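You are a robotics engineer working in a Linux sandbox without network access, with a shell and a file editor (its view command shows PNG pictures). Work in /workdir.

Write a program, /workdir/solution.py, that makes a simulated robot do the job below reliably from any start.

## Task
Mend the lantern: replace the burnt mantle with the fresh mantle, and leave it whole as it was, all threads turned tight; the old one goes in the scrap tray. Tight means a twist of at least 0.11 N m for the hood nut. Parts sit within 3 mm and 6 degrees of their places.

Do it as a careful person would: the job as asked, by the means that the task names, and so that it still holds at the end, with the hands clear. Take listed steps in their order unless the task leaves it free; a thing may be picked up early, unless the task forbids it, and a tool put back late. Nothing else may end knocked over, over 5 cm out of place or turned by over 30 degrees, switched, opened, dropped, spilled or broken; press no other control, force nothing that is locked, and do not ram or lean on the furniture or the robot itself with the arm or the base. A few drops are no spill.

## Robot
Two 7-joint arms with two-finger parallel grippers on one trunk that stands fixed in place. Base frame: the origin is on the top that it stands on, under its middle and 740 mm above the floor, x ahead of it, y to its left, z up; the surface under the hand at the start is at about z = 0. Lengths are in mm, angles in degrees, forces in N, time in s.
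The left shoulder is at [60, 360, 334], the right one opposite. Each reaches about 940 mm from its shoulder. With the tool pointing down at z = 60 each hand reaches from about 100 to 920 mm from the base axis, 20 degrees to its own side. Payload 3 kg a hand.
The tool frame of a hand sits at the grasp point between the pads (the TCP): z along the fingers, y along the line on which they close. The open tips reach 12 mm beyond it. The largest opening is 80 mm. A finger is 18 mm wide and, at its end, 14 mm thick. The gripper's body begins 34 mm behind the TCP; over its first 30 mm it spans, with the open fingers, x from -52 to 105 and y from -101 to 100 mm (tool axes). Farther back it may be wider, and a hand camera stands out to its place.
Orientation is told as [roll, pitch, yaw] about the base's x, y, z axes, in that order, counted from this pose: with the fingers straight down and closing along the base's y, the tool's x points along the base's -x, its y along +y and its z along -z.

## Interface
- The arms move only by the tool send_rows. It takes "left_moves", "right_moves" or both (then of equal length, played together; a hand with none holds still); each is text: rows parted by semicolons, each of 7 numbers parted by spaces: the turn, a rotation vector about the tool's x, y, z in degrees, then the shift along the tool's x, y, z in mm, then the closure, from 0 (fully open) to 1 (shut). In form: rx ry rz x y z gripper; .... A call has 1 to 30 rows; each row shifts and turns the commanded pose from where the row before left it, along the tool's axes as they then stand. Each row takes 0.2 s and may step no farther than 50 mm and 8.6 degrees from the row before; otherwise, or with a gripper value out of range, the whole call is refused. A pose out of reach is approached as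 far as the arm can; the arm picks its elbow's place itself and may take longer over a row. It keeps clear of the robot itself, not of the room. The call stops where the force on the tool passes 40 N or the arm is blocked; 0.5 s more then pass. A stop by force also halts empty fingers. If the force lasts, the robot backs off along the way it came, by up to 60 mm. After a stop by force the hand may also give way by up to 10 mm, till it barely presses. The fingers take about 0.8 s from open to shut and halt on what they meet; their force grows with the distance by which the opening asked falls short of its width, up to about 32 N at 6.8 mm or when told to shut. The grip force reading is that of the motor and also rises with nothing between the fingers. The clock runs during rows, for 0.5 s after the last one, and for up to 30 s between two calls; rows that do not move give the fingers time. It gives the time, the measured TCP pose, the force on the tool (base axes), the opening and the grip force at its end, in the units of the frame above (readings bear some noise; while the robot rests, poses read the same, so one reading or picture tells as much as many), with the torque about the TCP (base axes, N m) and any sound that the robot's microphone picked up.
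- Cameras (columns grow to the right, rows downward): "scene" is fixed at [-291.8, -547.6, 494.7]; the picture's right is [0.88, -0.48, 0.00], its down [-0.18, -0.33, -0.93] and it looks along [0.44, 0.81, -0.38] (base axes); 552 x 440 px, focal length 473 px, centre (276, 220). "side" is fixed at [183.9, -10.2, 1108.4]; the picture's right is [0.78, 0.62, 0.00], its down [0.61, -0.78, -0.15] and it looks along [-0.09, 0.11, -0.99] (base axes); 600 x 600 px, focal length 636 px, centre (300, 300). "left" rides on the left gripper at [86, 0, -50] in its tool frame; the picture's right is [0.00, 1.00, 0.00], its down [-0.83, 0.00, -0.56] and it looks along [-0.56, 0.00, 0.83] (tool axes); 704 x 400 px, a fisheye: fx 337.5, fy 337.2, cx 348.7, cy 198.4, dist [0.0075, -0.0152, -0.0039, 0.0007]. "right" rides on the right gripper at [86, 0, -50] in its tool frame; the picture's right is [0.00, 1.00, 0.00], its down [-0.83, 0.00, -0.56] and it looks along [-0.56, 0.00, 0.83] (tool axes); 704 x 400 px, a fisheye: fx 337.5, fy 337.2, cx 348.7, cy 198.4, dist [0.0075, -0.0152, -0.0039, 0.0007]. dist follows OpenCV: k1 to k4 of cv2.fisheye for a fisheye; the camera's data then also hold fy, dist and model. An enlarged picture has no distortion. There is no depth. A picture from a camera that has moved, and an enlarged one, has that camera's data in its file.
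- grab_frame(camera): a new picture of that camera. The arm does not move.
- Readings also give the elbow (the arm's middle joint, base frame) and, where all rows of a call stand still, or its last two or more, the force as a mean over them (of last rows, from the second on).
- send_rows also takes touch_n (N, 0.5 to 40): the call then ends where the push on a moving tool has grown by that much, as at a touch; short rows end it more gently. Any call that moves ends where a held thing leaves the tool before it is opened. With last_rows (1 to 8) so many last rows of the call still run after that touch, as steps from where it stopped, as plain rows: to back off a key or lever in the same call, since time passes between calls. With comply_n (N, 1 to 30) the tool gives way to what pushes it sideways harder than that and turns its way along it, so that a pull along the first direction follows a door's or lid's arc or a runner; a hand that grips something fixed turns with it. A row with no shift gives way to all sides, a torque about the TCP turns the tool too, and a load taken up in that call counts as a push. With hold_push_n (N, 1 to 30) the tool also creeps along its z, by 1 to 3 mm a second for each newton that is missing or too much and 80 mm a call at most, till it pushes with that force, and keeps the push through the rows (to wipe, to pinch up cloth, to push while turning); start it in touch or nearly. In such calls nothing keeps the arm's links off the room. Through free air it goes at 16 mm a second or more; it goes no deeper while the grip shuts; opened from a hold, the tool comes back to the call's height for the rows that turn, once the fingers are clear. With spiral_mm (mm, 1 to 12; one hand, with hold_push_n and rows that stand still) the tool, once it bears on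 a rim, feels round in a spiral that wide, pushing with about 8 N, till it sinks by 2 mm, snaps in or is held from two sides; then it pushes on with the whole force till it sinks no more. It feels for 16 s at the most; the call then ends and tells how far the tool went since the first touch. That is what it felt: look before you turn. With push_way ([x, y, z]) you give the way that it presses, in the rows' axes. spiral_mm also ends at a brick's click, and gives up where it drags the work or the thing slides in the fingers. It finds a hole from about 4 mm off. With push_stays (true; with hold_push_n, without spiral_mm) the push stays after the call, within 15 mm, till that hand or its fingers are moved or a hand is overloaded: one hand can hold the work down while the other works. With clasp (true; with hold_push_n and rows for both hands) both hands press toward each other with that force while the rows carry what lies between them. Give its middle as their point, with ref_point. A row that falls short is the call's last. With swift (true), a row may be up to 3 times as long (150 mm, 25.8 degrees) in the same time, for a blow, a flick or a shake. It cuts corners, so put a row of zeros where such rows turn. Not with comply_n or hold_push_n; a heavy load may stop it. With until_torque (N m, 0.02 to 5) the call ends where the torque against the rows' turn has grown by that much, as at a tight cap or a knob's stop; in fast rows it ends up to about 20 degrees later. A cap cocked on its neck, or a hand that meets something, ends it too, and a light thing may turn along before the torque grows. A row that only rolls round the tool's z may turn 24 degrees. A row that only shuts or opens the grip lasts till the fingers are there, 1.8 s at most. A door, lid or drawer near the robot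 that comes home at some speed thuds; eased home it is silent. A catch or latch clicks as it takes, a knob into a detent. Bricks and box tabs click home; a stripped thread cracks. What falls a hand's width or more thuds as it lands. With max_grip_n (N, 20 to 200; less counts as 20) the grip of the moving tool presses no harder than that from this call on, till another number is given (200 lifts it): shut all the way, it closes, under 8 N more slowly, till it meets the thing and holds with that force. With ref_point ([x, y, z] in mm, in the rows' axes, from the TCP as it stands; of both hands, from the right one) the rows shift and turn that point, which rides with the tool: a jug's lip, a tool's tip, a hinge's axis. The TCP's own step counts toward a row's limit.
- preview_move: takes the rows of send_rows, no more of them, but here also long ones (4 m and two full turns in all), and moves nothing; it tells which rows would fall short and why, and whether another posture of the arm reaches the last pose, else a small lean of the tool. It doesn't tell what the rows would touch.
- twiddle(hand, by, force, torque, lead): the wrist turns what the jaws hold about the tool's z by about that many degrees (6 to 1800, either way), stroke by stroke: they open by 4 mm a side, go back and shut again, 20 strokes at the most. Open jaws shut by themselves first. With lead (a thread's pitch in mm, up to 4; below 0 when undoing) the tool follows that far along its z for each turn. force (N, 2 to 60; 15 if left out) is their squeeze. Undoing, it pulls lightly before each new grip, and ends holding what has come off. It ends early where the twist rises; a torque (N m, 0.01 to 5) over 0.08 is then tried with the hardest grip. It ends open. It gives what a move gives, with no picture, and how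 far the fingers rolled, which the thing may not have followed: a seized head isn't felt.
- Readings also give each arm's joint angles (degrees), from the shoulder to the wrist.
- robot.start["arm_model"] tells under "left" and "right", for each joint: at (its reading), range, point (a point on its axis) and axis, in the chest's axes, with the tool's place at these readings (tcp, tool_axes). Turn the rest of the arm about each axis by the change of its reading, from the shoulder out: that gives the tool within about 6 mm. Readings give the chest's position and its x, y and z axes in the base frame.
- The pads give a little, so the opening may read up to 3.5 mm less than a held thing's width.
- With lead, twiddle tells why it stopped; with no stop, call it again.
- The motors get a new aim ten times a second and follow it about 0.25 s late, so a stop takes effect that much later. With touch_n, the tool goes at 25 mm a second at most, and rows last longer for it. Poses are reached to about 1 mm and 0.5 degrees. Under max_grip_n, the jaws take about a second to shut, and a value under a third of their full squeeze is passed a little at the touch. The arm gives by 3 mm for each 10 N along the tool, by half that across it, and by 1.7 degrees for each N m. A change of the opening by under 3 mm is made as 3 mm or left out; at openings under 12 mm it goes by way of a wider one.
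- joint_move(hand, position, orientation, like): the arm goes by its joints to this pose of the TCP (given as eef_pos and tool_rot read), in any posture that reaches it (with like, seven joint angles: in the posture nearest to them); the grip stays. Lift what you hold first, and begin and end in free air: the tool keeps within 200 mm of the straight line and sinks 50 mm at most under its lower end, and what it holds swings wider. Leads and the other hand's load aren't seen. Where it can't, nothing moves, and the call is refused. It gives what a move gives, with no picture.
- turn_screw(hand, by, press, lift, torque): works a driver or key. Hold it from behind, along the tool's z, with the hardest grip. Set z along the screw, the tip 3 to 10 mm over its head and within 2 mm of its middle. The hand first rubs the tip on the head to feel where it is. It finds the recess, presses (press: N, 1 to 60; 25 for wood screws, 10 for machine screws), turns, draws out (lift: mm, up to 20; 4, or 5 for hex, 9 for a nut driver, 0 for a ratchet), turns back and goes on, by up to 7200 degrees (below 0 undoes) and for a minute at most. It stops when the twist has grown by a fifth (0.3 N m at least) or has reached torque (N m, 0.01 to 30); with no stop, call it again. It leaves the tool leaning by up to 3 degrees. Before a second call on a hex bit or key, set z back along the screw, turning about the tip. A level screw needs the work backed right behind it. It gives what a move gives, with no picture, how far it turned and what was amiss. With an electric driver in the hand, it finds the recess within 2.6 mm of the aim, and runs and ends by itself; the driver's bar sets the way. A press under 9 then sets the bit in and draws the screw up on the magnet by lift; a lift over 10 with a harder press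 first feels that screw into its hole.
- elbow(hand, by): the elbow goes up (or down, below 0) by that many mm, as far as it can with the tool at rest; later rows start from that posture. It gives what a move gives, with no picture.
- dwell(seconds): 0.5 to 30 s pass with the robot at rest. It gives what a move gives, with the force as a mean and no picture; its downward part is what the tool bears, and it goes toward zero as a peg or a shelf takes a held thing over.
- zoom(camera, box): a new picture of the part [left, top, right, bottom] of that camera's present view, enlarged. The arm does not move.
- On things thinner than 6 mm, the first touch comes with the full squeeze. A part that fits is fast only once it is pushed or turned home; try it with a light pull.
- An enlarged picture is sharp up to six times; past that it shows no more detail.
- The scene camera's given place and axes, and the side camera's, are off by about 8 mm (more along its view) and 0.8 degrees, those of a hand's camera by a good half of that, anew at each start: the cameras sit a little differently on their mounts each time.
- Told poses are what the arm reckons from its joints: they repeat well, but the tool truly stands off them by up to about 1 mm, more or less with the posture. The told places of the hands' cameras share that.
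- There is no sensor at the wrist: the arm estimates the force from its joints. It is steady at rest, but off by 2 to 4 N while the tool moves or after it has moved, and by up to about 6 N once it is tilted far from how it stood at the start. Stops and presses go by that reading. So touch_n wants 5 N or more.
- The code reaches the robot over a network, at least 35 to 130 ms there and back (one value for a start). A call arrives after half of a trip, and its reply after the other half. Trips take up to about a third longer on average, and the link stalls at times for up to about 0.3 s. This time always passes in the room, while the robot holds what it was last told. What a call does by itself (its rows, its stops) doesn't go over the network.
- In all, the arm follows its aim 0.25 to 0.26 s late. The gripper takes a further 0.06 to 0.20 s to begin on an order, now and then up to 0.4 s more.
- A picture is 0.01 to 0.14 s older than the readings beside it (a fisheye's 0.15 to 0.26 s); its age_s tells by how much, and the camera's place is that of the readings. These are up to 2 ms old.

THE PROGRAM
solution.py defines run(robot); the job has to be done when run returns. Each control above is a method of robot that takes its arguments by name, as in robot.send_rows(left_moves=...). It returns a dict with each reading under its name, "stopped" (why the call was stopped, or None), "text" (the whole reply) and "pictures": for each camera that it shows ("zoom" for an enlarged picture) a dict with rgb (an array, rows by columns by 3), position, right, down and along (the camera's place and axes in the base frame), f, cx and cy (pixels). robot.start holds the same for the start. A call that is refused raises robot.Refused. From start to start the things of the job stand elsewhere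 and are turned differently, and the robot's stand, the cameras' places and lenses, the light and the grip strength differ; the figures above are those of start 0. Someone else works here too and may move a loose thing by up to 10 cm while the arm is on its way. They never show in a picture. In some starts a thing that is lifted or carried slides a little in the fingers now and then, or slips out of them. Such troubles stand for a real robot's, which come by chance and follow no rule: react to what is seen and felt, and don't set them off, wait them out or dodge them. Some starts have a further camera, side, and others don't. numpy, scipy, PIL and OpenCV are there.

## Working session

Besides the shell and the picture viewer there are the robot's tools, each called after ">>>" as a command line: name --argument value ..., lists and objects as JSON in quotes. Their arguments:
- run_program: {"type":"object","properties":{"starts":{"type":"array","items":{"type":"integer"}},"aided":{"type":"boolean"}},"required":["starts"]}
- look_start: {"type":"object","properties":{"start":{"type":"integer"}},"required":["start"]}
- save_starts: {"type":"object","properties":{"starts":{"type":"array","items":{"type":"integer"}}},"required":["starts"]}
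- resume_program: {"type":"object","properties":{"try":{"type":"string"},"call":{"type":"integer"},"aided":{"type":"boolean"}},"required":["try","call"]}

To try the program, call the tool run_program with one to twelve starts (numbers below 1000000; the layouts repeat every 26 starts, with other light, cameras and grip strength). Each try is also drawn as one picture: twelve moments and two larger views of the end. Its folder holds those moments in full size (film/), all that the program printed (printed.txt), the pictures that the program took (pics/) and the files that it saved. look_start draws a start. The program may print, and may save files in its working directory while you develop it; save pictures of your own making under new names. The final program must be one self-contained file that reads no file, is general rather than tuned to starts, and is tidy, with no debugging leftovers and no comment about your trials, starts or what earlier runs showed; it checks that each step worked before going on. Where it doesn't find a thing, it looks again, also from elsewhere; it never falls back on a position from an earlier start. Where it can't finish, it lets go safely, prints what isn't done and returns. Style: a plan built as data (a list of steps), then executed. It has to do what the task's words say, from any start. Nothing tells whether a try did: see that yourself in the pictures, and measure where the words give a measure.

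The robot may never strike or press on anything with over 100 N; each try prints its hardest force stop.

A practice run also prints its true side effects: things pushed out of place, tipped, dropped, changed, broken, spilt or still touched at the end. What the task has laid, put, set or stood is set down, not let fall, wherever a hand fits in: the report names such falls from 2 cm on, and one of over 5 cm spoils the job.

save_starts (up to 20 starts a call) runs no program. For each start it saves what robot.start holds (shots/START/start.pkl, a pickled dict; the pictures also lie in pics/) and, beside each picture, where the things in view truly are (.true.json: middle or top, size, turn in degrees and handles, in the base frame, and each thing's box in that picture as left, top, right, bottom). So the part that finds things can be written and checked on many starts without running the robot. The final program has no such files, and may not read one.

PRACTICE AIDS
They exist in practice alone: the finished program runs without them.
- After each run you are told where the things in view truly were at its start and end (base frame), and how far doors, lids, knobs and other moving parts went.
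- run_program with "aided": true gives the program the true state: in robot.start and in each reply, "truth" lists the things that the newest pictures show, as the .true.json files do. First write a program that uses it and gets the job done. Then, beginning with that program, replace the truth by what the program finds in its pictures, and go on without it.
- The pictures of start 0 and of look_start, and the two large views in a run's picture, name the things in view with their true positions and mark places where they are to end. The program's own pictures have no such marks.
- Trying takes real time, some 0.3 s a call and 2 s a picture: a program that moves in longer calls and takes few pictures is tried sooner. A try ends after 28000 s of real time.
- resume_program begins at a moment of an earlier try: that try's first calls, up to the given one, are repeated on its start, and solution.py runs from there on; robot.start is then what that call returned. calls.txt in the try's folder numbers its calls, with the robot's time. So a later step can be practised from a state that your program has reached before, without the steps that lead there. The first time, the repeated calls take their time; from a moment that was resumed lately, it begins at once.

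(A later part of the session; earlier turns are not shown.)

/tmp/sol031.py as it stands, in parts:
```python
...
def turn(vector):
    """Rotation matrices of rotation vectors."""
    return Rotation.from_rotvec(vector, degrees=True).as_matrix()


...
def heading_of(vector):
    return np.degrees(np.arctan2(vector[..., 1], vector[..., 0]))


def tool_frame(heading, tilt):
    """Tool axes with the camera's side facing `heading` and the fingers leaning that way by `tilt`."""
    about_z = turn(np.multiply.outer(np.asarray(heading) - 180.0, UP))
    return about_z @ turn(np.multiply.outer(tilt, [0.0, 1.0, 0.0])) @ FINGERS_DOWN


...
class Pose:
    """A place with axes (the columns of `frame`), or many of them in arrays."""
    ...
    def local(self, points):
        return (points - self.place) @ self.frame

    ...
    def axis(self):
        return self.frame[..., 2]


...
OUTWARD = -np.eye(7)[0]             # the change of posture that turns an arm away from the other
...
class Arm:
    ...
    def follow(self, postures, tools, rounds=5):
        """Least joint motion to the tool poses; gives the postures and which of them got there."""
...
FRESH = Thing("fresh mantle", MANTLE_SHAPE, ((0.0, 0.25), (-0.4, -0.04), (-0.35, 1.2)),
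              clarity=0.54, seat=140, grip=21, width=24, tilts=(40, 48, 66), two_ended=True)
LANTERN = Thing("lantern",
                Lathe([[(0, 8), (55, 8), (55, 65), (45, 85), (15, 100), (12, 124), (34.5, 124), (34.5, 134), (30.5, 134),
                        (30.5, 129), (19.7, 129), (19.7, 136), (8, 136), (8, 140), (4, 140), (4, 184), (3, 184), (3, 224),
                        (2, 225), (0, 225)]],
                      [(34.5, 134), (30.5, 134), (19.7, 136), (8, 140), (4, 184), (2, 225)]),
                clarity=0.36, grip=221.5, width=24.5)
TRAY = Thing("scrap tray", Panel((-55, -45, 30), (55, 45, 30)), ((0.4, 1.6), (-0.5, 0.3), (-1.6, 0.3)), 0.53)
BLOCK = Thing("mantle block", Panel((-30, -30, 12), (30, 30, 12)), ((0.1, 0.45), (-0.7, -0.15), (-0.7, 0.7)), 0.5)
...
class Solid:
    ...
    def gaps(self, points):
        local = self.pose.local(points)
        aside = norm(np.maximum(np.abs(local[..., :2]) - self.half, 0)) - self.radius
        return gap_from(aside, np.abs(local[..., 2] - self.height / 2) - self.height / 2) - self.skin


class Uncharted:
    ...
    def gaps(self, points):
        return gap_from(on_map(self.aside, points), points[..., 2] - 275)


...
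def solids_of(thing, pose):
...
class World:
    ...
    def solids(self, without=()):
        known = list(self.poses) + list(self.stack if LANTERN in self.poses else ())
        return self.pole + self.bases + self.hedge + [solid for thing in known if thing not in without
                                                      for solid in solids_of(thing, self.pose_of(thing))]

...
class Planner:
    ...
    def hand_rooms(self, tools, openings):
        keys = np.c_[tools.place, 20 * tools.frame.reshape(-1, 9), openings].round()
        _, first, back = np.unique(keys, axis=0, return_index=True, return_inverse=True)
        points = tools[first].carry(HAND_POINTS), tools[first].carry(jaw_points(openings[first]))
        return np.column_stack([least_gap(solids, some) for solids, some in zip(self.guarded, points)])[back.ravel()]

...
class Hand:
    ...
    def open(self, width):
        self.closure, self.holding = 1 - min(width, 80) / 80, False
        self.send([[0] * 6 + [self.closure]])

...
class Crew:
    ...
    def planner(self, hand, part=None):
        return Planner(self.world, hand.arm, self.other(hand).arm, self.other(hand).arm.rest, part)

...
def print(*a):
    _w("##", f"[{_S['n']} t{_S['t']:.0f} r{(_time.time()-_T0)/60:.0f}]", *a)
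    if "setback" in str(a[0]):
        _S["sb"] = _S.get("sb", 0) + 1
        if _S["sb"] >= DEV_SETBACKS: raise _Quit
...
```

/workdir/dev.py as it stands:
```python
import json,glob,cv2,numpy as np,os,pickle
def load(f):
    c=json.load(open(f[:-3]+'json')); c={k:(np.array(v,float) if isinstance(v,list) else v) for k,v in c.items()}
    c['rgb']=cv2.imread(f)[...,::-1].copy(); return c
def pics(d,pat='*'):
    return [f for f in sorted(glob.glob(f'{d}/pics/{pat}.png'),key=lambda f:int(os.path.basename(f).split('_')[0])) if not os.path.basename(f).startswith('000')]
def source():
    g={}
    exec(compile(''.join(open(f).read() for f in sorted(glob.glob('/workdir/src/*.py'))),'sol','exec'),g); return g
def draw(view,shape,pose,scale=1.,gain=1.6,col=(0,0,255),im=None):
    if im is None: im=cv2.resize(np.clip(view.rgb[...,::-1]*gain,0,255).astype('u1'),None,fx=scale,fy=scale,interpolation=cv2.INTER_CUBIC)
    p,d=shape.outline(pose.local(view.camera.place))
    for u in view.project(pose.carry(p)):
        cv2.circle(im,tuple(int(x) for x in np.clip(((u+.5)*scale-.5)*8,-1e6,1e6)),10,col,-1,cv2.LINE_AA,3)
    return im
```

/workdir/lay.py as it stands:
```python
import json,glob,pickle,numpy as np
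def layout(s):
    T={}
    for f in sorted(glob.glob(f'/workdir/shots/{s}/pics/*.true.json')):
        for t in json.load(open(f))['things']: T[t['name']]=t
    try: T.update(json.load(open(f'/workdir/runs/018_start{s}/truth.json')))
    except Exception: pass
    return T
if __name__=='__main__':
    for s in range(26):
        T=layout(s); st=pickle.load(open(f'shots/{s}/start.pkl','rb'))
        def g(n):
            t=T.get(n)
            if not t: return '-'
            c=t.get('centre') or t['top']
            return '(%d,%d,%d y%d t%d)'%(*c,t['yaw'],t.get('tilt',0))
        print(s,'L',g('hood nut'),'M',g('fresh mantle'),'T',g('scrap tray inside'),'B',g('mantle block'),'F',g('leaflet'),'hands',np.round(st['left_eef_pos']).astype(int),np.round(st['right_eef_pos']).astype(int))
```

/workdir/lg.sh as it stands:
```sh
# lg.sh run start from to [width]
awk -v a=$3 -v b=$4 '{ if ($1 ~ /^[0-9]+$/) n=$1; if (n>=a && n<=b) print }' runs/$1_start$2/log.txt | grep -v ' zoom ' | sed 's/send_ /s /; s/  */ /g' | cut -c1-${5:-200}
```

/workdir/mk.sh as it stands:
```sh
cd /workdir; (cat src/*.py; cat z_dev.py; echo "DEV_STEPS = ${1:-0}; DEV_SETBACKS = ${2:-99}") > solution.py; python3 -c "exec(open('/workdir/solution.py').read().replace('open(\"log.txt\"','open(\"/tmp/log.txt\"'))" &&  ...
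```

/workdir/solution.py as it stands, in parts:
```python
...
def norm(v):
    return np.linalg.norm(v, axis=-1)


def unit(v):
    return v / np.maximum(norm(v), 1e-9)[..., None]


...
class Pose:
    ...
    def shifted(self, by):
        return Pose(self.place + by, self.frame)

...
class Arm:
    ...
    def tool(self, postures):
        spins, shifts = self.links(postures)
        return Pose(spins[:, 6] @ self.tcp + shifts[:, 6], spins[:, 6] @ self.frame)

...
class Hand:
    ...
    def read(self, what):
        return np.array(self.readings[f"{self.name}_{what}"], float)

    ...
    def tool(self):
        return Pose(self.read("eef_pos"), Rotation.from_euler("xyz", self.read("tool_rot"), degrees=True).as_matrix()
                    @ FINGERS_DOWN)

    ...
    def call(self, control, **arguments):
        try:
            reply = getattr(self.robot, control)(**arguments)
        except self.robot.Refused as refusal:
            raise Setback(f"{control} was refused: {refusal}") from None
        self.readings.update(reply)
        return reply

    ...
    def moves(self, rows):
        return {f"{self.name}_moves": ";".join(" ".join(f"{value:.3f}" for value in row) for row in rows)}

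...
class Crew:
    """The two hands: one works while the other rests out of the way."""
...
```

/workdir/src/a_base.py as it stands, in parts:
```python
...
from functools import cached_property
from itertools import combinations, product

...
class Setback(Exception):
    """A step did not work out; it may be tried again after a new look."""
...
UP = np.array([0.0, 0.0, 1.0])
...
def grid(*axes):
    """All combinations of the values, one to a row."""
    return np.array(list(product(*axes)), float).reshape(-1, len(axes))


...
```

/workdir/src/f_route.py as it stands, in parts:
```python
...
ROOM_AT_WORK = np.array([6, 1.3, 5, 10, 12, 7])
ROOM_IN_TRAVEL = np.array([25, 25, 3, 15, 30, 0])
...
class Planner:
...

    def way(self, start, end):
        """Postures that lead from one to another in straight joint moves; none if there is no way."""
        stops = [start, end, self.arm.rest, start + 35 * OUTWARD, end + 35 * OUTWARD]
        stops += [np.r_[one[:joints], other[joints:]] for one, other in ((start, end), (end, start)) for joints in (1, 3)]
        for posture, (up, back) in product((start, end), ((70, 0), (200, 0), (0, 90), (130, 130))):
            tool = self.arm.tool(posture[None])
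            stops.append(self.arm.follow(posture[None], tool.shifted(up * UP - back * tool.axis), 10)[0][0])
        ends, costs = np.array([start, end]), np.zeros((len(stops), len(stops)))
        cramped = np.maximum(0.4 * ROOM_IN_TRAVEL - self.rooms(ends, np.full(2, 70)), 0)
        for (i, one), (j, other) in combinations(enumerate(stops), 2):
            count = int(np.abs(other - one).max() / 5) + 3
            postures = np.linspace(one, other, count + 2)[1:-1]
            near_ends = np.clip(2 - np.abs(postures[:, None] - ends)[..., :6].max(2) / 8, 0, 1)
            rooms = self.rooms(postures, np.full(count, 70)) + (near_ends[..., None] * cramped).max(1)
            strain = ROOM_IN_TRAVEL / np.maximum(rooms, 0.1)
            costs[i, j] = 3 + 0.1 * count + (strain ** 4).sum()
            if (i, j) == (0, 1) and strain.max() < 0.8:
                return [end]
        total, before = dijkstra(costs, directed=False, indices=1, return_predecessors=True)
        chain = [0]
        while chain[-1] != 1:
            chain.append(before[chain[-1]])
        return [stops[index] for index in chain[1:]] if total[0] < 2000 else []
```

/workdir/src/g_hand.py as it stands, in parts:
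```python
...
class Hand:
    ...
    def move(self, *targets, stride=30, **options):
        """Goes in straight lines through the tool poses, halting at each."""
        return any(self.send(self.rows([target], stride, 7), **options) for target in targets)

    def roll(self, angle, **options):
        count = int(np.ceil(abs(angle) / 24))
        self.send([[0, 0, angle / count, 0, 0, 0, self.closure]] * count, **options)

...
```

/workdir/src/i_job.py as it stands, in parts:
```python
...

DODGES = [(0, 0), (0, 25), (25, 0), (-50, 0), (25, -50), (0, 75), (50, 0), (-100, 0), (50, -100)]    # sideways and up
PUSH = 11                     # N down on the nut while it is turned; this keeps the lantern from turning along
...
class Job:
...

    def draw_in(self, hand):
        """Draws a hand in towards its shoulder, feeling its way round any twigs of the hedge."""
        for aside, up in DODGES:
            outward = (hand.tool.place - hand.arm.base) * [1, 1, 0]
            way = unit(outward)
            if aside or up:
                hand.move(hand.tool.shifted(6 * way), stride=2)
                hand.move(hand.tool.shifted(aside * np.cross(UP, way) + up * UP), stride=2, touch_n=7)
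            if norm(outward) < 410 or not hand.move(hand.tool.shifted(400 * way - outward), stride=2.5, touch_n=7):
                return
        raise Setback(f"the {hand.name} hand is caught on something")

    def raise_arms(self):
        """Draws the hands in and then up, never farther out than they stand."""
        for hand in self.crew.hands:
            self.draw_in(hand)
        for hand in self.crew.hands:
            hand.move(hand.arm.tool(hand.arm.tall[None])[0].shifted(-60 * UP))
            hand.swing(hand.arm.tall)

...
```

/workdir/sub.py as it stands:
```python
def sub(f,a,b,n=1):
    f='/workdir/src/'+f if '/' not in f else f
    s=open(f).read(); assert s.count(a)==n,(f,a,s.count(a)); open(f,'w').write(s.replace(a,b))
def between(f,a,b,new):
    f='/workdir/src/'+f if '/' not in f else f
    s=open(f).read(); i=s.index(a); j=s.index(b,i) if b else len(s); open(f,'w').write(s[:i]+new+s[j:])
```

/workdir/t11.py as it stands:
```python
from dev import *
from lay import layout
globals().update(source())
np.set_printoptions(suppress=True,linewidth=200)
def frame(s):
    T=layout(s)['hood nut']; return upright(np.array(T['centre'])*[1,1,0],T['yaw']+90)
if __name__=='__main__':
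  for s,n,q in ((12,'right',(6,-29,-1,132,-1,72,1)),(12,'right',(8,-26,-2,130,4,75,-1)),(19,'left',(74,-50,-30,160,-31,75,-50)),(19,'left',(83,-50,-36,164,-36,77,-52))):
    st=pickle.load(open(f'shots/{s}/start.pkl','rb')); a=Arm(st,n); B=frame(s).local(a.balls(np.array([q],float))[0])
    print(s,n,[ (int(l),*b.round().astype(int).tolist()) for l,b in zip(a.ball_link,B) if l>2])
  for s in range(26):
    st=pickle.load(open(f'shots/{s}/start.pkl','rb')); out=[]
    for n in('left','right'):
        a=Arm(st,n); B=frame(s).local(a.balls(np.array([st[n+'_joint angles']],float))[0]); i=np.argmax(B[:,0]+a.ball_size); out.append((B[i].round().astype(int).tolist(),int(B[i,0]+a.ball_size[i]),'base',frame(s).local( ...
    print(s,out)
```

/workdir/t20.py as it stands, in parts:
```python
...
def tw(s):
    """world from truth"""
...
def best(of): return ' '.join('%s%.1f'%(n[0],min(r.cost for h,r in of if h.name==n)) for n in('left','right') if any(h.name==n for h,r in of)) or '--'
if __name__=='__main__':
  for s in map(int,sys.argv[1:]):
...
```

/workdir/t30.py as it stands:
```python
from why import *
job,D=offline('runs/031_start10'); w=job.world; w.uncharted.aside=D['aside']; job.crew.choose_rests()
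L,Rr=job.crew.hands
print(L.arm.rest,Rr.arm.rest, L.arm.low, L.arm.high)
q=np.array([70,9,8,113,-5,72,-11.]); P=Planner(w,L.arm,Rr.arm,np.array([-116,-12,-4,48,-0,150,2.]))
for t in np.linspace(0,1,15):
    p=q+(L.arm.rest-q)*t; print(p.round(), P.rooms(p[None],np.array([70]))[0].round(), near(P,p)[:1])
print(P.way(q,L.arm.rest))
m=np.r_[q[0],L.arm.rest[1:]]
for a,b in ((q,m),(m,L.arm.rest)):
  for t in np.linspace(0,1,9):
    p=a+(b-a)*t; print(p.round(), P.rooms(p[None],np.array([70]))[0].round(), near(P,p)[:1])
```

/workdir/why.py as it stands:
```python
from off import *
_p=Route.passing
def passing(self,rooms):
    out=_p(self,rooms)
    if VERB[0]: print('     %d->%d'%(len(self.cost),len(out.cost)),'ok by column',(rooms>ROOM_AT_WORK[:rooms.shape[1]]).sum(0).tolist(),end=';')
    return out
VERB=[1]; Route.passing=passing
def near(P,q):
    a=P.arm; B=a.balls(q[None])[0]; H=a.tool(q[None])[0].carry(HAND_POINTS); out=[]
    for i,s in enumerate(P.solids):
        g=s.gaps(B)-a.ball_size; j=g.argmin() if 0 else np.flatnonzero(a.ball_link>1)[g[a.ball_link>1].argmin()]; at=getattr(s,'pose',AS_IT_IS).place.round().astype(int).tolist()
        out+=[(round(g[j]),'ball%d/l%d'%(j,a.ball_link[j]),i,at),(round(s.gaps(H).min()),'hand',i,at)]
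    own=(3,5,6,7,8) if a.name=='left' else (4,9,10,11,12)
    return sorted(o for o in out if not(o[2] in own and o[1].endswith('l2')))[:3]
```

```bash
cd /workdir && grep -E "^[0-9]+ " runs/031_start17/log.txt | sed -E 's/^([0-9]+) right send_ t[0-9]+ r[0-9]+ (\{.*\})? *(\([^)]*\)).* q /\1 \3 /' | grep stopped | cut -c1-260 | head -8; grep stopped runs/028_start11/log.txt | head -1| cut -c90-400;  python3 - <<'EOF'
from t11 import *
import glob
X=[]
for f in glob.glob('shots/*/start.pkl'):
    s=int(f.split('/')[1]); st=pickle.load(open(f,'rb')); F=frame(s%26)
    X.append((int(max(F.local(np.array(st[n+'_eef_pos']))[0] for n in('left','right'))),s))
print(sorted(X)[::-1])
EOF
```

```text
1 (655.5,-168.7,384.5)  stopped in row 4 (right hand): the force on the tool changed by as much as was asked; the commanded pose now lies on the row's line, as far along as the tool got
3 (661.8,-166.6,397.1)  stopped in row 10 (right hand): the force on the tool changed by as much as was asked; the commanded pose now lies on the row's line, as far along as the tool got
4 (661.3,-166.9,396.7)  stopped in row 2 (right hand): the force on the tool changed by as much as was asked; the commanded pose now lies on the row's line, as far along as the tool got
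7 (655.1,-143.0,396.3)  stopped in row 4 (right hand): the force on the tool changed by as much as was asked; the commanded pose now lies on the row's line, as far along as the tool got
10 (669.1,-191.2,396.8)  stopped in row 6 (right hand): the force on the tool changed by as much as was asked; the commanded pose now lies on the row's line, as far along as the tool got
12 (672.5,-173.4,370.3)  stopped in row 21 (right hand): the arm was blocked (hand on something outside); the commanded pose is now the measured one
13 (666.5,-175.0,370.9)  stopped in row 5 (right hand): the force on the tool changed by as much as was asked; the commanded pose now lies on the row's line, as far along as the tool got
16 (664.5,-176.1,393.9)  stopped in row 5 (right hand): the force on the tool changed by as much as was asked; the commanded pose now lies on the row's line, as far along as the tool got
.1 q  stopped in row 2 (right hand): the force on the tool passed its limit at 52 N (the readings are from after the stop); the commanded pose is now the measured one
[(554, 1000), (471, 17), (454, 11), (443, 12), (361, 16), (343, 13), (340, 7), (339, 15), (337, 28), (334, 1), (330, 26), (311, 23), (295, 21), (295, 2), (294, 0), (292, 10), (289, 54), (275, 4), (252, 3), (244, 18), (244, 6), (237, 20), (236, 24), (195, 19), (91, 45), (-184, 5), (-187, 9), (-246, 25), (-271, 34), (-298, 8), (-300, 22), (-323, 14)]
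```

```bash
cd /workdir && (cat src/*.py; cat <<'EOF'

def run(robot):
    crew = Crew(robot)
    hand = max(crew.hands, key=lambda h: h.tool.place[0])
    for k in range(6):
        outward = (hand.tool.place - hand.arm.base) * [1, 1, 0]
        way = unit(outward)
        if norm(outward) < 410: break
        rows = hand.rows([hand.tool.shifted(-75 * way)], 2.5, 7)[:30]
        r = hand.call("send_rows", **hand.moves(rows), comply_n=2, touch_n=14)
        print(hand.tool.place.round(), hand.read("tool_rot").round(), hand.read("force"), hand.read("moment"), (r["stopped"] or "")[:70])
EOF
) > solution.py
```

```text
(no output)
```

>>> run_program --starts '[17,11,1000]' --aided true

```text
start 17: the program ran to its end; ended at 12 s after 6 calls; force stops 0; side effects: none; picture: runs/033_start17/film.png
truly, at the start (base frame, mm): fresh mantle middle [209.0, 302.0, 19.0], turned -16.0 degrees; lantern globe middle [190.0, 50.0, 157.0], turned -90.0 degrees; globe guard middle [190.0, 50.0, 158.0], turned -90.0 degrees; lantern hood middle [190.0, 50.0, 198.0], turned -90.0 degrees; hood nut middle [190.0, 50.0, 216.0], turned -90.0 degrees; burnt mantle middle [190.0, 50.0, 159.0], turned -90.0 degrees; scrap tray inside top [211.0, -204.0, 4.0], turned -65.0 degrees; leaflet middle [540.0, 210.0, 133.0], turned -81.0 degrees
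truly, at the end (base frame, mm): fresh mantle middle [209.0, 302.0, 19.0], turned -16.0 degrees; lantern globe middle [190.0, 50.0, 157.0], turned -90.0 degrees; globe guard middle [190.0, 50.0, 158.0], turned -90.0 degrees; lantern hood middle [190.0, 50.0, 198.0], turned -90.0 degrees; hood nut middle [190.0, 50.0, 216.0], turned -90.0 degrees; burnt mantle middle [190.0, 50.0, 159.0], turned -90.0 degrees; scrap tray inside top [211.0, -204.0, 4.0], turned -65.0 degrees; leaflet middle [540.0, 210.0, 133.0], turned -81.0 degrees
[ 639. -174.  381.] [-2.  6.  2.] [-0.5  0.5  1. ] [-0.1   0.04 -0.04] stopped in row 12 (right hand): the force on the tool changed by as mu
[ 605. -183.  378.] [-6. 19.  5.] [-0.9 -0.3  0.2] [-0.15  0.07 -0.12] stopped in row 17 (right hand): the force on the tool changed by as mu
[ 597. -186.  378.] [-6. 22.  5.] [-2.1  0.8  1.2] [-0.15 -0.36  0.17] stopped in row 6 (right hand): the force on the tool changed by as muc
[ 591. -188.  377.] [-7. 24.  5.] [-1.1  0.9  0.1] [-0.14 -0.17 -0.03] stopped in row 5 (right hand): the force on the tool changed by as muc
[ 590. -188.  376.] [-7. 24.  5.] [-0.7  0.7  0.5] [-0.25 -0.17 -0.03] stopped in row 3 (right hand): the force on the tool changed by as muc
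[ 587. -189.  376.] [-8. 26.  5.] [-1.4 -0.8  0.3] [ 0.12 -0.27  0.01] stopped in row 3 (right hand): the force on the tool changed by as muc

start 11: the program ran to its end; ended at 9 s after 6 calls; force stops 0; side effects: none; picture: runs/033_start11/film.png
truly, at the start (base frame, mm): fresh mantle middle [249.0, 262.0, 19.0], turned -177.0 degrees; lantern globe middle [190.0, 50.0, 157.0], turned -90.0 degrees; globe guard middle [190.0, 50.0, 158.0], turned -90.0 degrees; lantern hood middle [190.0, 50.0, 198.0], turned -90.0 degrees; hood nut middle [190.0, 50.0, 216.0], turned -90.0 degrees; burnt mantle middle [190.0, 50.0, 159.0], turned -90.0 degrees; scrap tray inside top [200.0, -231.0, 4.0], turned -65.0 degrees; leaflet middle [452.0, 374.0, 133.0], turned -98.0 degrees
truly, at the end (base frame, mm): fresh mantle middle [249.0, 262.0, 19.0], turned -177.0 degrees; lantern globe middle [190.0, 50.0, 157.0], turned -90.0 degrees; globe guard middle [190.0, 50.0, 158.0], turned -90.0 degrees; lantern hood middle [190.0, 50.0, 198.0], turned -90.0 degrees; hood nut middle [190.0, 50.0, 216.0], turned -90.0 degrees; burnt mantle middle [190.0, 50.0, 159.0], turned -90.0 degrees; scrap tray inside top [200.0, -231.0, 4.0], turned -65.0 degrees; leaflet middle [452.0, 374.0, 133.0], turned -98.0 degrees
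[ 633. -109.  459.] [-1.  2.  2.] [1.2 0.4 2.2] [-0.03  0.15 -0.04] stopped in row 8 (right hand): the force on the tool changed by as muc
[ 626. -109.  457.] [-1.  3.  5.] [1.1 0.9 0.7] [-0.08  0.1  -0.09] stopped in row 5 (right hand): the force on the tool changed by as muc
[ 621. -109.  456.] [-2.  4.  7.] [1.8 0.9 2. ] [-0.2   0.06  0.09] stopped in row 4 (right hand): the force on the tool changed by as muc
[ 617. -110.  455.] [-2.  6.  8.] [-0.5 -0.2  1.4] [ 0.06 -0.13 -0.16] stopped in row 4 (right hand): the force on the tool changed by as muc
[ 612. -110.  454.] [-2.  7. 10.] [-1.   0.3  0.4] [ 0.08 -0.04 -0.12] stopped in row 5 (right hand): the force on the tool changed by as muc
[ 611. -111.  454.] [-2.  8. 11.] [1.3 1.9 0.8] [-0.23  0.12 -0.02] stopped in row 4 (right hand): the force on the tool changed by as muc

start 1000: the program ran to its end; ended at 16 s after 6 calls; force stops 0; side effects: none; picture: runs/033_start1000/film.png
truly, at the start (base frame, mm): fresh mantle middle [153.0, 254.0, 19.0], turned -5.0 degrees; lantern globe middle [140.0, 0.0, 157.0], turned -90.0 degrees; globe guard middle [140.0, 0.0, 158.0], turned -90.0 degrees; lantern hood middle [140.0, 0.0, 198.0], turned -90.0 degrees; hood nut middle [140.0, 0.0, 216.0], turned -90.0 degrees; scrap tray inside top [20.0, -195.0, 4.0], turned -110.0 degrees; leaflet middle [552.0, 199.0, 133.0], turned -91.0 degrees
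truly, at the end (base frame, mm): fresh mantle middle [153.0, 254.0, 19.0], turned -5.0 degrees; lantern globe middle [140.0, 0.0, 157.0], turned -90.0 degrees; globe guard middle [140.0, 0.0, 158.0], turned -90.0 degrees; lantern hood middle [140.0, 0.0, 198.0], turned -90.0 degrees; hood nut middle [140.0, 0.0, 216.0], turned -90.0 degrees; burnt mantle middle [140.0, 0.0, 159.0], turned -90.0 degrees; scrap tray inside top [20.0, -195.0, 4.0], turned -110.0 degrees; leaflet middle [552.0, 199.0, 133.0], turned -91.0 degrees
[ 619. -360.  390.] [-2.  3.  1.] [ 2.2  0.4 -1.1] [-0.16  0.15  0.  ] 
[ 618. -361.  390.] [-2.  3.  1.] [-0.1  0.8 -0.4] [-0.24 -0.17 -0.04] stopped in row 2 (right hand): the force on the tool changed by as muc
[ 572. -360.  390.] [ 1. 18.  1.] [0.2 1.6 0.8] [-0.31 -0.04  0.13] stopped in row 21 (right hand): the force on the tool changed by as mu
[ 570. -361.  390.] [ 1. 19.  1.] [0.3 0.4 0.9] [-0.19 -0.03  0.16] stopped in row 3 (right hand): the force on the tool changed by as muc
[ 569. -362.  390.] [ 1. 19.  1.] [-0.6  0.7 -0.1] [-0.24 -0.01  0.16] stopped in row 3 (right hand): the force on the tool changed by as muc
[ 567. -362.  390.] [ 1. 20.  1.] [1.2 1.4 0.2] [-0.18  0.13  0.31] stopped in row 3 (right hand): the force on the tool changed by as muc
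```

```bash
cd /workdir && cat > e.py <<'EOF'
from sub import *
between('i_job.py','    def draw_in(self','    def raise_arms','''    def draw_in(self, hand):
        """Draws a hand in towards its shoulder. Behind a twig of the hedge it feels along for the twig's end."""
        dodges = cycle(DODGES)
        aside, up = next(dodges)
        for _ in range(50):
            outward = (hand.tool.place - hand.arm.base) * [1, 1, 0]
            way = unit(outward)
            if norm(outward) < 410 or hand.grope(400 * way - outward):
                return
            hand.grope(8 * way)
            step = 35 * (aside * np.cross(UP, way) + up * UP)
            if hand.tool.place[2] + step[2] < 330 or not hand.grope(step):
                aside, up = next(dodges)
        raise Setback(f"the {hand.name} hand is caught on something")

''')
between('i_job.py','DODGES =','\n','DODGES = [(1, 0), (-1, 0), (0, 1), (1, 0.4), (-1, -0.4), (0, -1), (1, -0.4), (-1, 0.4)]    # sideways and up')
sub('a_base.py','combinations, product','combinations, cycle, product')
sub('g_hand.py','    def roll(self','''    def grope(self, shift):
        """Goes slowly through room that has not been seen; tells whether nothing was in the way."""
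        with suppress(Setback):
            return not self.move(self.tool.shifted(shift), stride=2.5, touch_n=7)

    def roll(self''')
EOF
python3 e.py && ./mk.sh 1 3
```

```text
ok
```

>>> run_program --starts '[17,11,1000]' --aided true

```text
start 17: the program ran to its end; ended at 58 s after 19 calls; force stops 1, the hardest at 40 N; side effects: none; picture: runs/034_start17/film.png
truly, at the start (base frame, mm): fresh mantle middle [209.0, 302.0, 19.0], turned -16.0 degrees; lantern globe middle [190.0, 50.0, 157.0], turned -90.0 degrees; globe guard middle [190.0, 50.0, 158.0], turned -90.0 degrees; lantern hood middle [190.0, 50.0, 198.0], turned -90.0 degrees; hood nut middle [190.0, 50.0, 216.0], turned -90.0 degrees; burnt mantle middle [190.0, 50.0, 159.0], turned -90.0 degrees; scrap tray inside top [211.0, -204.0, 4.0], turned -65.0 degrees; leaflet middle [540.0, 210.0, 133.0], turned -81.0 degrees
truly, at the end (base frame, mm): fresh mantle middle [209.0, 302.0, 19.0], turned -16.0 degrees; lantern globe middle [190.0, 50.0, 157.0], turned -90.0 degrees; globe guard middle [190.0, 50.0, 158.0], turned -90.0 degrees; lantern hood middle [190.0, 50.0, 198.0], turned -90.0 degrees; hood nut middle [190.0, 50.0, 216.0], turned -90.0 degrees; burnt mantle middle [190.0, 50.0, 159.0], turned -90.0 degrees; scrap tray inside top [211.0, -204.0, 4.0], turned -65.0 degrees
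setbacks 0 ## [19 t58 r1] the lantern is mended

start 11: the program ran to its end; ended at 45 s after 14 calls; force stops 0; side effects: none; picture: runs/034_start11/film.png
truly, at the start (base frame, mm): fresh mantle middle [249.0, 262.0, 19.0], turned -177.0 degrees; lantern globe middle [190.0, 50.0, 157.0], turned -90.0 degrees; globe guard middle [190.0, 50.0, 158.0], turned -90.0 degrees; lantern hood middle [190.0, 50.0, 198.0], turned -90.0 degrees; hood nut middle [190.0, 50.0, 216.0], turned -90.0 degrees; burnt mantle middle [190.0, 50.0, 159.0], turned -90.0 degrees; scrap tray inside top [200.0, -231.0, 4.0], turned -65.0 degrees; leaflet middle [452.0, 374.0, 133.0], turned -98.0 degrees
truly, at the end (base frame, mm): fresh mantle middle [249.0, 262.0, 19.0], turned -177.0 degrees; lantern globe middle [190.0, 50.0, 157.0], turned -90.0 degrees; globe guard middle [190.0, 50.0, 158.0], turned -90.0 degrees; lantern hood middle [190.0, 50.0, 198.0], turned -90.0 degrees; hood nut middle [190.0, 50.0, 216.0], turned -90.0 degrees; burnt mantle middle [190.0, 50.0, 159.0], turned -90.0 degrees; scrap tray inside top [200.0, -231.0, 4.0], turned -65.0 degrees
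setbacks 0 ## [14 t45 r0] the lantern is mended

start 1000: the program ran to its end; ended at 90 s after 32 calls; force stops 0; side effects: none; picture: runs/034_start1000/film.png
truly, at the start (base frame, mm): fresh mantle middle [153.0, 254.0, 19.0], turned -5.0 degrees; lantern globe middle [140.0, 0.0, 157.0], turned -90.0 degrees; globe guard middle [140.0, 0.0, 158.0], turned -90.0 degrees; lantern hood middle [140.0, 0.0, 198.0], turned -90.0 degrees; hood nut middle [140.0, 0.0, 216.0], turned -90.0 degrees; scrap tray inside top [20.0, -195.0, 4.0], turned -110.0 degrees; leaflet middle [552.0, 199.0, 133.0], turned -91.0 degrees
truly, at the end (base frame, mm): fresh mantle middle [153.0, 254.0, 19.0], turned -5.0 degrees; lantern globe middle [140.0, 0.0, 157.0], turned -90.0 degrees; globe guard middle [140.0, 0.0, 158.0], turned -90.0 degrees; lantern hood middle [140.0, 0.0, 198.0], turned -90.0 degrees; hood nut middle [140.0, 0.0, 216.0], turned -90.0 degrees; scrap tray inside top [20.0, -195.0, 4.0], turned -110.0 degrees
setbacks 0 ## [32 t90 r1] the lantern is mended
```

>>> save_starts --starts '[1026,1052,1078,1104,1025,1051,1077,1103,1031,1057,1083,1109,1004,1030,1001,1027,1003,1029,995,1021]'

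```text
shots/1026: start.pkl, pics/000_scene.true.json, pics/000_right.true.json, pics/000_left.true.json, pics/000_side.true.json
shots/1052: start.pkl, pics/000_scene.true.json, pics/000_right.true.json, pics/000_left.true.json, pics/000_side.true.json
shots/1078: start.pkl, pics/000_scene.true.json, pics/000_right.true.json, pics/000_left.true.json, pics/000_side.true.json
shots/1104: start.pkl, pics/000_scene.true.json, pics/000_right.true.json, pics/000_left.true.json, pics/000_side.true.json
shots/1025: start.pkl, pics/000_scene.true.json, pics/000_right.true.json, pics/000_left.true.json, pics/000_side.true.json
shots/1051: start.pkl, pics/000_scene.true.json, pics/000_right.true.json, pics/000_left.true.json, pics/000_side.true.json
shots/1077: start.pkl, pics/000_scene.true.json, pics/000_right.true.json, pics/000_left.true.json, pics/000_side.true.json
shots/1103: start.pkl, pics/000_scene.true.json, pics/000_right.true.json, pics/000_left.true.json, pics/000_side.true.json
shots/1031: start.pkl, pics/000_scene.true.json, pics/000_right.true.json, pics/000_left.true.json, pics/000_side.true.json
shots/1057: start.pkl, pics/000_scene.true.json, pics/000_right.true.json, pics/000_left.true.json, pics/000_side.true.json
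shots/1083: start.pkl, pics/000_scene.true.json, pics/000_right.true.json, pics/000_left.true.json, pics/000_side.true.json
shots/1109: start.pkl, pics/000_scene.true.json, pics/000_right.true.json, pics/000_left.true.json, pics/000_side.true.json
shots/1004: start.pkl, pics/000_scene.true.json, pics/000_right.true.json, pics/000_left.true.json, pics/000_side.true.json
shots/1030: start.pkl, pics/000_scene.true.json, pics/000_right.true.json, pics/000_left.true.json, pics/000_side.true.json
shots/1001: start.pkl, pics/000_scene.true.json, pics/000_right.true.json, pics/000_left.true.json, pics/000_side.true.json
shots/1027: start.pkl, pics/000_scene.true.json, pics/000_right.true.json, pics/000_left.true.json, pics/000_side.true.json
shots/1003: start.pkl, pics/000_scene.true.json, pics/000_right.true.json, pics/000_left.true.json, pics/000_side.true.json
shots/1029: start.pkl, pics/000_scene.true.json, pics/000_right.true.json, pics/000_left.true.json, pics/000_side.true.json
shots/995: start.pkl, pics/000_scene.true.json, pics/000_right.true.json, pics/000_left.true.json, pics/000_side.true.json
shots/1021: start.pkl, pics/000_scene.true.json, pics/000_right.true.json, pics/000_left.true.json, pics/000_side.true.json
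```

```bash
cd /workdir && ./lg.sh 034 17 0 19 150 | cut -c1-150; python3 - <<'EOF'
from t11 import *
import glob
X=[]
for f in glob.glob('shots/*/start.pkl'):
    s=int(f.split('/')[1]); st=pickle.load(open(f,'rb')); F=frame(s%26)
    X.append((int(max(F.local(np.array(st[n+'_eef_pos']))[0] for n in('left','right'))),s,s%26))
print(sorted(X)[::-1][:16])
EOF
```

```text
## [0 t0 r0] raise the arms
1 right s t1 r30 {'touch_n': 7} (655.3,-168.3,384.5) h180 t0 F (-0.3,0.2,0.6) M (-0.02,0.04,0.06) w80.1 q stopped in row 4 (right hand): the force on 
2 right s t3 r4 {'touch_n': 7} (662.8,-165.5,384.3) h180 t0 F (-0.3,0.0,1.2) M (-0.07,0.14,0.04) w80.1 q 
3 right s t6 r15 {'touch_n': 7} (652.4,-133.4,384.4) h180 t0 F (-0.3,-0.4,0.4) M (-0.01,-0.16,0.00) w80.1 q 
4 right s t8 r30 {'touch_n': 7} (645.4,-135.7,383.5) h180 t0 F (-0.3,0.3,1.8) M (-0.08,0.01,0.02) w80.1 q stopped in row 5 (right hand): the force on 
5 right s t10 r4 {'touch_n': 7} (652.8,-133.1,384.5) h180 t0 F (-1.3,-0.1,1.9) M (-0.23,-0.11,-0.06) w80.1 q 
6 right s t13 r14 {'touch_n': 7} (639.9,-101.0,383.8) h180 t0 F (-0.9,-1.6,1.4) M (0.10,-0.09,-0.09) w80.1 q 
7 right s t14 r30 {'touch_n': 7} (635.4,-102.8,384.0) h180 t0 F (0.8,0.1,-0.8) M (-0.15,0.12,0.13) w80.1 q stopped in row 4 (right hand): the force on
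8 right s t16 r4 {'touch_n': 7} (642.7,-99.6,384.3) h180 t0 F (-1.3,-0.3,1.5) M (-0.13,0.04,-0.09) w80.1 q 
9 right s t19 r14 {'touch_n': 7} (628.7,-67.2,384.5) h180 t0 F (-0.7,-1.5,0.5) M (0.24,-0.22,0.23) w80.1 q 
10 right s t23 r30 {'touch_n': 7} (598.4,-81.6,383.5) h180 t1 F (1.4,2.1,-0.9) M (-0.11,0.28,0.21) w80.1 q stopped in row 16 (right hand): the force o
11 right s t25 r4 {'touch_n': 7} (606.3,-78.2,384.8) h180 t0 F (-1.1,1.0,1.8) M (-0.27,-0.07,-0.07) w80.1 q 
12 right s t28 r14 {'touch_n': 7} (590.7,-47.8,384.5) h180 t0 F (-0.6,-0.1,2.3) M (0.00,0.08,-0.14) w80.1 q 
13 right s t35 r30 {'touch_n': 7} (527.8,-87.2,384.4) h180 t0 F (0.7,0.0,0.5) M (-0.03,0.15,-0.01) w80.1 q 
14 right s t41 r30 {'touch_n': 7} (464.3,-126.1,384.2) h180 t0 F (-0.4,-0.2,1.5) M (-0.02,-0.04,-0.20) w80.1 q 
15 right s t48 r27 {'touch_n': 7} (407.6,-161.5,384.4) h180 t0 F (-0.3,-0.1,1.3) M (0.07,0.06,0.05) w80.1 q 
16 left s t51 r15 (184.6,156.0,744.8) h121 t6 F (0.1,-0.6,-1.8) M (0.35,0.04,-0.15) w80.1 q 
17 left joint t53 r1 (184.9,155.2,803.9) h122 t6 F (0.3,0.0,0.7) M (0.20,0.14,-0.16) w80.1 q (57,-12,1,48,0,150,-0) 
18 right s t56 r15 (184.2,-156.5,743.7) h239 t6 F (0.9,0.9,1.1) M (-0.23,0.10,-0.14) w80.1 q 
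19 right joint t58 r1 (185.1,-155.2,804.0) h239 t6 F (-1.3,0.4,0.7) M (-0.29,-0.14,-0.04) w80.1 q (56,-12,1,48,0,150,-1) 
## [19 t58 r1] the lantern is mended
## world {} {'burnt mantle': 140, 'globe': 129, 'guard': 129, 'hood': 187, 'hood nut': 209} cpu 1
[(554, 1104, 12), (554, 1078, 12), (554, 1000, 12), (478, 1057, 17), (471, 17, 17), (466, 1077, 11), (454, 11, 11), (443, 12, 12), (390, 1109, 17), (383, 1026, 12), (373, 1029, 15), (364, 1001, 13), (361, 16, 16), (360, 1025, 11), (360, 995, 7), (343, 13, 13)]
```

```bash
cd /workdir && cat > e.py <<'EOF'
from sub import *
between('f_route.py','    def way(self',None,'''    def waypoints(self, start, end):
        """The two postures, and others that may be of use on the way from one to the other."""
        stops = [start, end, self.arm.rest]
        for one, other in ((start, end), (end, start)):
            stops += [np.r_[one[:joints], other[joints:]] for joints in (1, 3)]
            stops += [np.r_[one[0], rest] + angle * OUTWARD for angle in (-15, 15, 35) for rest in (one[1:], self.arm.tall[1:])]
            tool = self.arm.tool(one[None])
            for up, back in ((70, 0), (200, 0), (0, 90), (130, 130)):
                stops.append(self.arm.follow(one[None], tool.shifted(up * UP - back * tool.axis), 10)[0][0])
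            stops += list(one + self.random.normal(0, 20, (10, 7)))
        stops = np.array(stops)
        return np.r_[stops[:2], stops[2:][(self.rooms(stops[2:], np.full(len(stops) - 2, 70)) > ROOM_AT_WORK).all(1)]]

    def way(self, start, end):
        """Postures that lead from one to another in straight joint moves; none if there is no way."""
        stops = self.waypoints(start, end)
        cramped = np.maximum(0.4 * ROOM_IN_TRAVEL - self.rooms(stops[:2], np.full(2, 70)), 0)
        counts = (np.abs(stops[:, None] - stops).max(2) / 5).astype(int) + 3
        costs, checked = 3 + 0.1 * counts, np.zeros(counts.shape, bool)
        while True:
            total, before = dijkstra(costs, indices=1, return_predecessors=True)
            chain = [0]
            while chain[-1] != 1:
                chain.append(before[chain[-1]])
            if total[0] > 2000 or checked[chain[:-1], chain[1:]].all():
                return list(stops[chain[1:]]) if total[0] <= 2000 else []
            i, j = next(leg for leg in zip(chain, chain[1:]) if not checked[leg])
            postures = np.linspace(stops[i], stops[j], counts[i, j] + 2)[1:-1]
            near_ends = np.clip(2 - np.abs(postures[:, None] - stops[:2])[..., :6].max(2) / 8, 0, 1)
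            rooms = self.rooms(postures, np.full(len(postures), 70)) + (near_ends[..., None] * cramped).max(1)
            costs[[i, j], [j, i]] += np.maximum((ROOM_IN_TRAVEL / np.maximum(rooms, 0.1)) ** 4 - 0.3, 0).sum()
            checked[[i, j], [j, i]] = True
''')
sub('a_base.py','combinations, cycle','cycle')
EOF
python3 e.py; cat >> t30.py <<'EOF'
t=time.time(); print(np.round(P.way(q,L.arm.rest)),time.time()-t)
t=time.time(); print(np.round(P.way(q,np.array([15,3,6,94,-4,94,-8.]))),time.time()-t)
EOF
python3 t30.py | tail -5
cat > t31.py <<'EOF'
from t20 import *
import cv2
im=np.full((4*420,7*280,3),255,np.uint8)
for s in range(26):
    job=tw(s); w=job.world; g=grid(np.linspace(700,-345,210),np.linspace(700,-695,280),[0]).reshape(210,280,3)
    t=np.full((210,280,3),255,np.uint8)
    for z,c in((250,(200,200,200)),(60,(140,140,140)),(6,(90,90,90))):
        pass
    for z,c in((6,(200,200,200)),(60,(140,140,140)),(250,(90,90,90))):
        t[np.min([x.gaps(g+z*UP) for x in w.solids()],0)<0]=c
    for th,c in((TRAY,(0,0,255)),(BLOCK,(0,150,255)),(FRESH,(255,0,0))):
        t[np.min([x.gaps(g+10*UP) for x in solids_of(th,w.poses[th])],0)<2]=c
    cv2.putText(t,str(s),(5,200),0,.8,(0,120,0),2); t[0]=0;t[:,0]=0
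    im[s//7*210:s//7*210+210,s%7*280:s%7*280+280]=t
cv2.imwrite('/tmp/v.png',im[:840])
EOF
python3 t31.py
```

```text
[-97. -12.   0.  48.   0. 150.   0.] [ 60.  60.  10. 152.  60.  60.] [(149, 'ball5/l2', 54, [0, 0, 0])]
[-121.  -12.    0.   48.    0.  150.    0.] [ 60.  60.  10. 152.  60.  60.] [(145, 'ball5/l2', 54, [0, 0, 0])]
[[  35.  -12.    0.   48.    0.  150.    0.]
 [-121.  -12.    0.   48.    0.  150.    0.]] 0.31008124351501465
[] 0.5337538719177246
```

View /tmp/v.png

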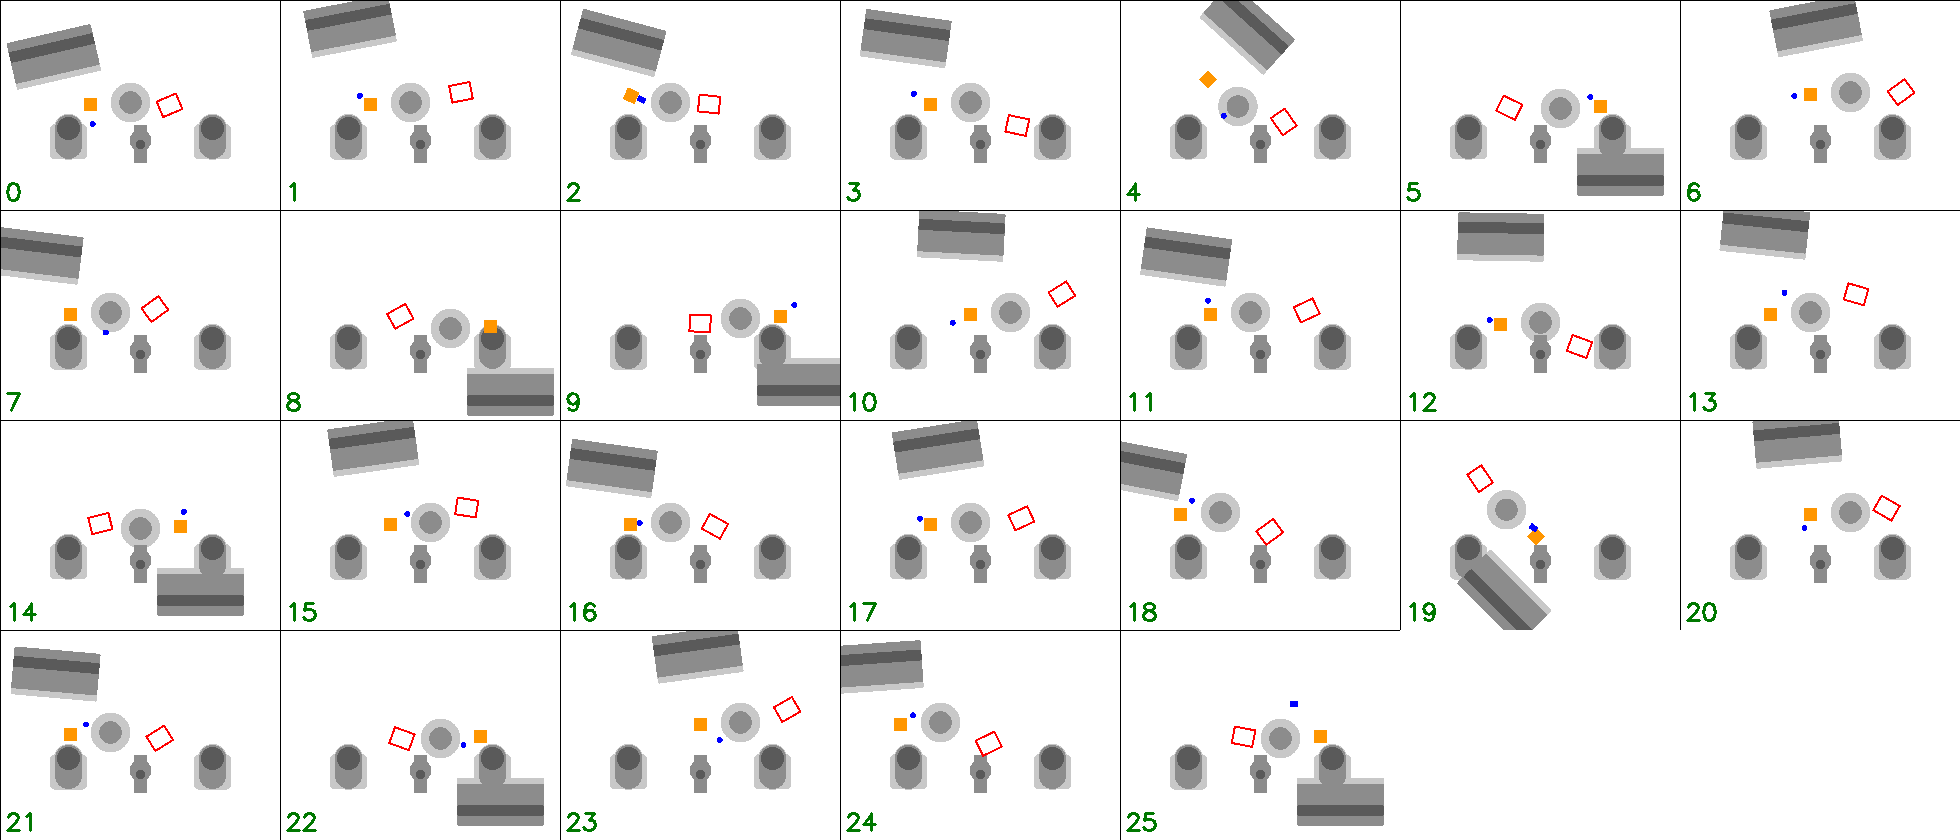

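```bash
cd /workdir && cat > t32.py <<'EOF'
from t20 import *
rng=np.random.default_rng(0)
def ik(arm,tools,n=12):
    N=len(tools.place); idx=np.repeat(np.arange(N),n)
    q=rng.uniform([-160,-90,-160,90,-160,10,-200],[160,90,160,170,160,170,110],(len(idx),7))
    q[::2,0]=heading_of(tools.place[idx[::2]]-arm.base)*arm.axes[0,2]+rng.normal(0,50,len(idx[::2])); q=np.clip(q,arm.low,arm.high)
    q,ok=arm.follow(q,tools[idx],40); return q[ok],idx[ok]
def search(job,N=60000):
    w=job.world; src=w.poses[FRESH]; mid=src.place+src.axis*19
    h=rng.uniform(0,360,N); t=rng.uniform(-50,70,N); side=rng.uniform(-1,1,N)*SIDE; up=rng.uniform(-2,14,N) if src.axis[2]>.5 else rng.uniform(0,8,N)
    fr=tool_frame(h,t)@turn(side[:,None]*[1,0,0]); tools=Pose(mid+up[:,None]*UP-4*fr[...,2],fr); op=np.full(N,31.)
    if src.axis[2]<.5:
        c=np.abs(fr[...,1]@src.axis); op=31*np.sqrt(1-c*c)+45*c*(c>.2); op=np.minimum(op,52)
    for hand in job.crew.hands:
        P=job.crew.planner(hand,FRESH); r=P.hand_rooms(tools,op); s=(r/ROOM_AT_WORK[:2]).min(1); good=np.flatnonzero(s>0.8)
        if not len(good): i=s.argmax(); print('  ',hand.name,'no hand room',r[i].round(1),'h%.0f t%.0f s%.0f up%.0f'%(h[i],t[i],side[i],up[i])); continue
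        good=rng.permutation(good)[:700]; q,idx=ik(hand.arm,tools[good]); idx=good[idx]
        if not len(q): print('  ',hand.name,'no ik'); continue
        R=P.rooms(q,op[idx]); sc=np.minimum((R/ROOM_AT_WORK).min(1),5)
        print('  ',hand.name,'handok',(s>1).sum(),'ik',len(q),'ok',(sc>1).sum())
        for i in np.argsort(-sc)[:2]: j=idx[i]; print('       %.2f'%sc[i],R[i,:5].round(),'h%.0f t%.0f s%.0f up%.0f'%(h[j],t[j],side[j],up[j]),q[i].round(),near(P,q[i])[0][:3])
if __name__=='__main__':
    SIDE=float(sys.argv[1])
    for s in map(int,sys.argv[2:]):
        job=tw(s); print(s,'fresh',job.world.poses[FRESH].place.round(),'lantern',job.world.poses[LANTERN].place.round()); search(job)
EOF
(python3 t32.py 0 0 2 4 7 > /tmp/a.txt &  python3 t32.py 0 16 19 22 > /tmp/b.txt; wait); cat /tmp/a.txt /tmp/b.txt | sed 's/  */ /g;s/\. / /g'
```

```text
16 fresh [188 304 0.] lantern [190 150 0.]
 left handok 227 ik 1924 ok 221
 1.78 [11 6 9 19 27.] h206 t47 s0 up11 [-109 74 59 165 -68 79 68.] (22, 'hand', 25)
 1.65 [10 4 9 86 20.] h206 t47 s0 up9 [ 87 43 -63 165 68 77 -27.] (20, 'ball17/l4', 25)
 right handok 227 ik 1515 ok 209
 1.82 [ 11 7 30 164 33.] h18 t-32 s0 up12 [ 43 69 45 73 -17 69 -118.] (11, 'hand', 15)
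 1.82 [ 11 7 24 164 42.] h18 t-32 s0 up12 [ 37 75 54 73 -29 72 -113.] (11, 'hand', 15)
19 fresh [175 51 13.] lantern [254 170 0.]
 left handok 2422 ik 5239 ok 1136
 3.80 [ 23 8 19 109 48.] h18 t-11 s-0 up5 [ 109 20 -28 155 76 21 -155.] (23, 'hand', 15)
 3.77 [ 23 8 20 110 45.] h18 t-11 s-0 up5 [ 118 22 -37 154 80 25 -156.] (23, 'hand', 15)
 right handok 2422 ik 4869 ok 1264
 4.59 [ 28 9 27 126 56.] h13 t-4 s0 up5 [ 27 29 36 147 -49 18 -85.] (28, 'hand', 15)
 4.35 [ 30 10 30 114 52.] h15 t-2 s-0 up6 [-11 69 69 143 -91 60 -67.] (30, 'hand', 15)
22 fresh [ 128 -215 0.] lantern [ 160 -100 0.]
 left handok 0 ik 22 ok 0
 0.77 [ 5 15 55 155 9.] h33 t0 s-0 up14 [103 36 -18 119 22 29 -79.] (6, 'hand', 15)
 0.48 [ 5 9 56 155 6.] h30 t1 s0 up8 [100 36 -16 118 18 28 -79.] (5, 'hand', 16)
 right handok 0 ik 3 ok 0
 0.80 [ 5 6 6 49 25.] h30 t1 s-0 up5 [ 46 13 4 168 -151 3 -10.] (6, 'hand', 15)
 0.00 [ 5 9 0 17 38.] h30 t1 s0 up8 [-164 -12 -157 172 -134 7 -37.] (5, 'hand', 16)
```

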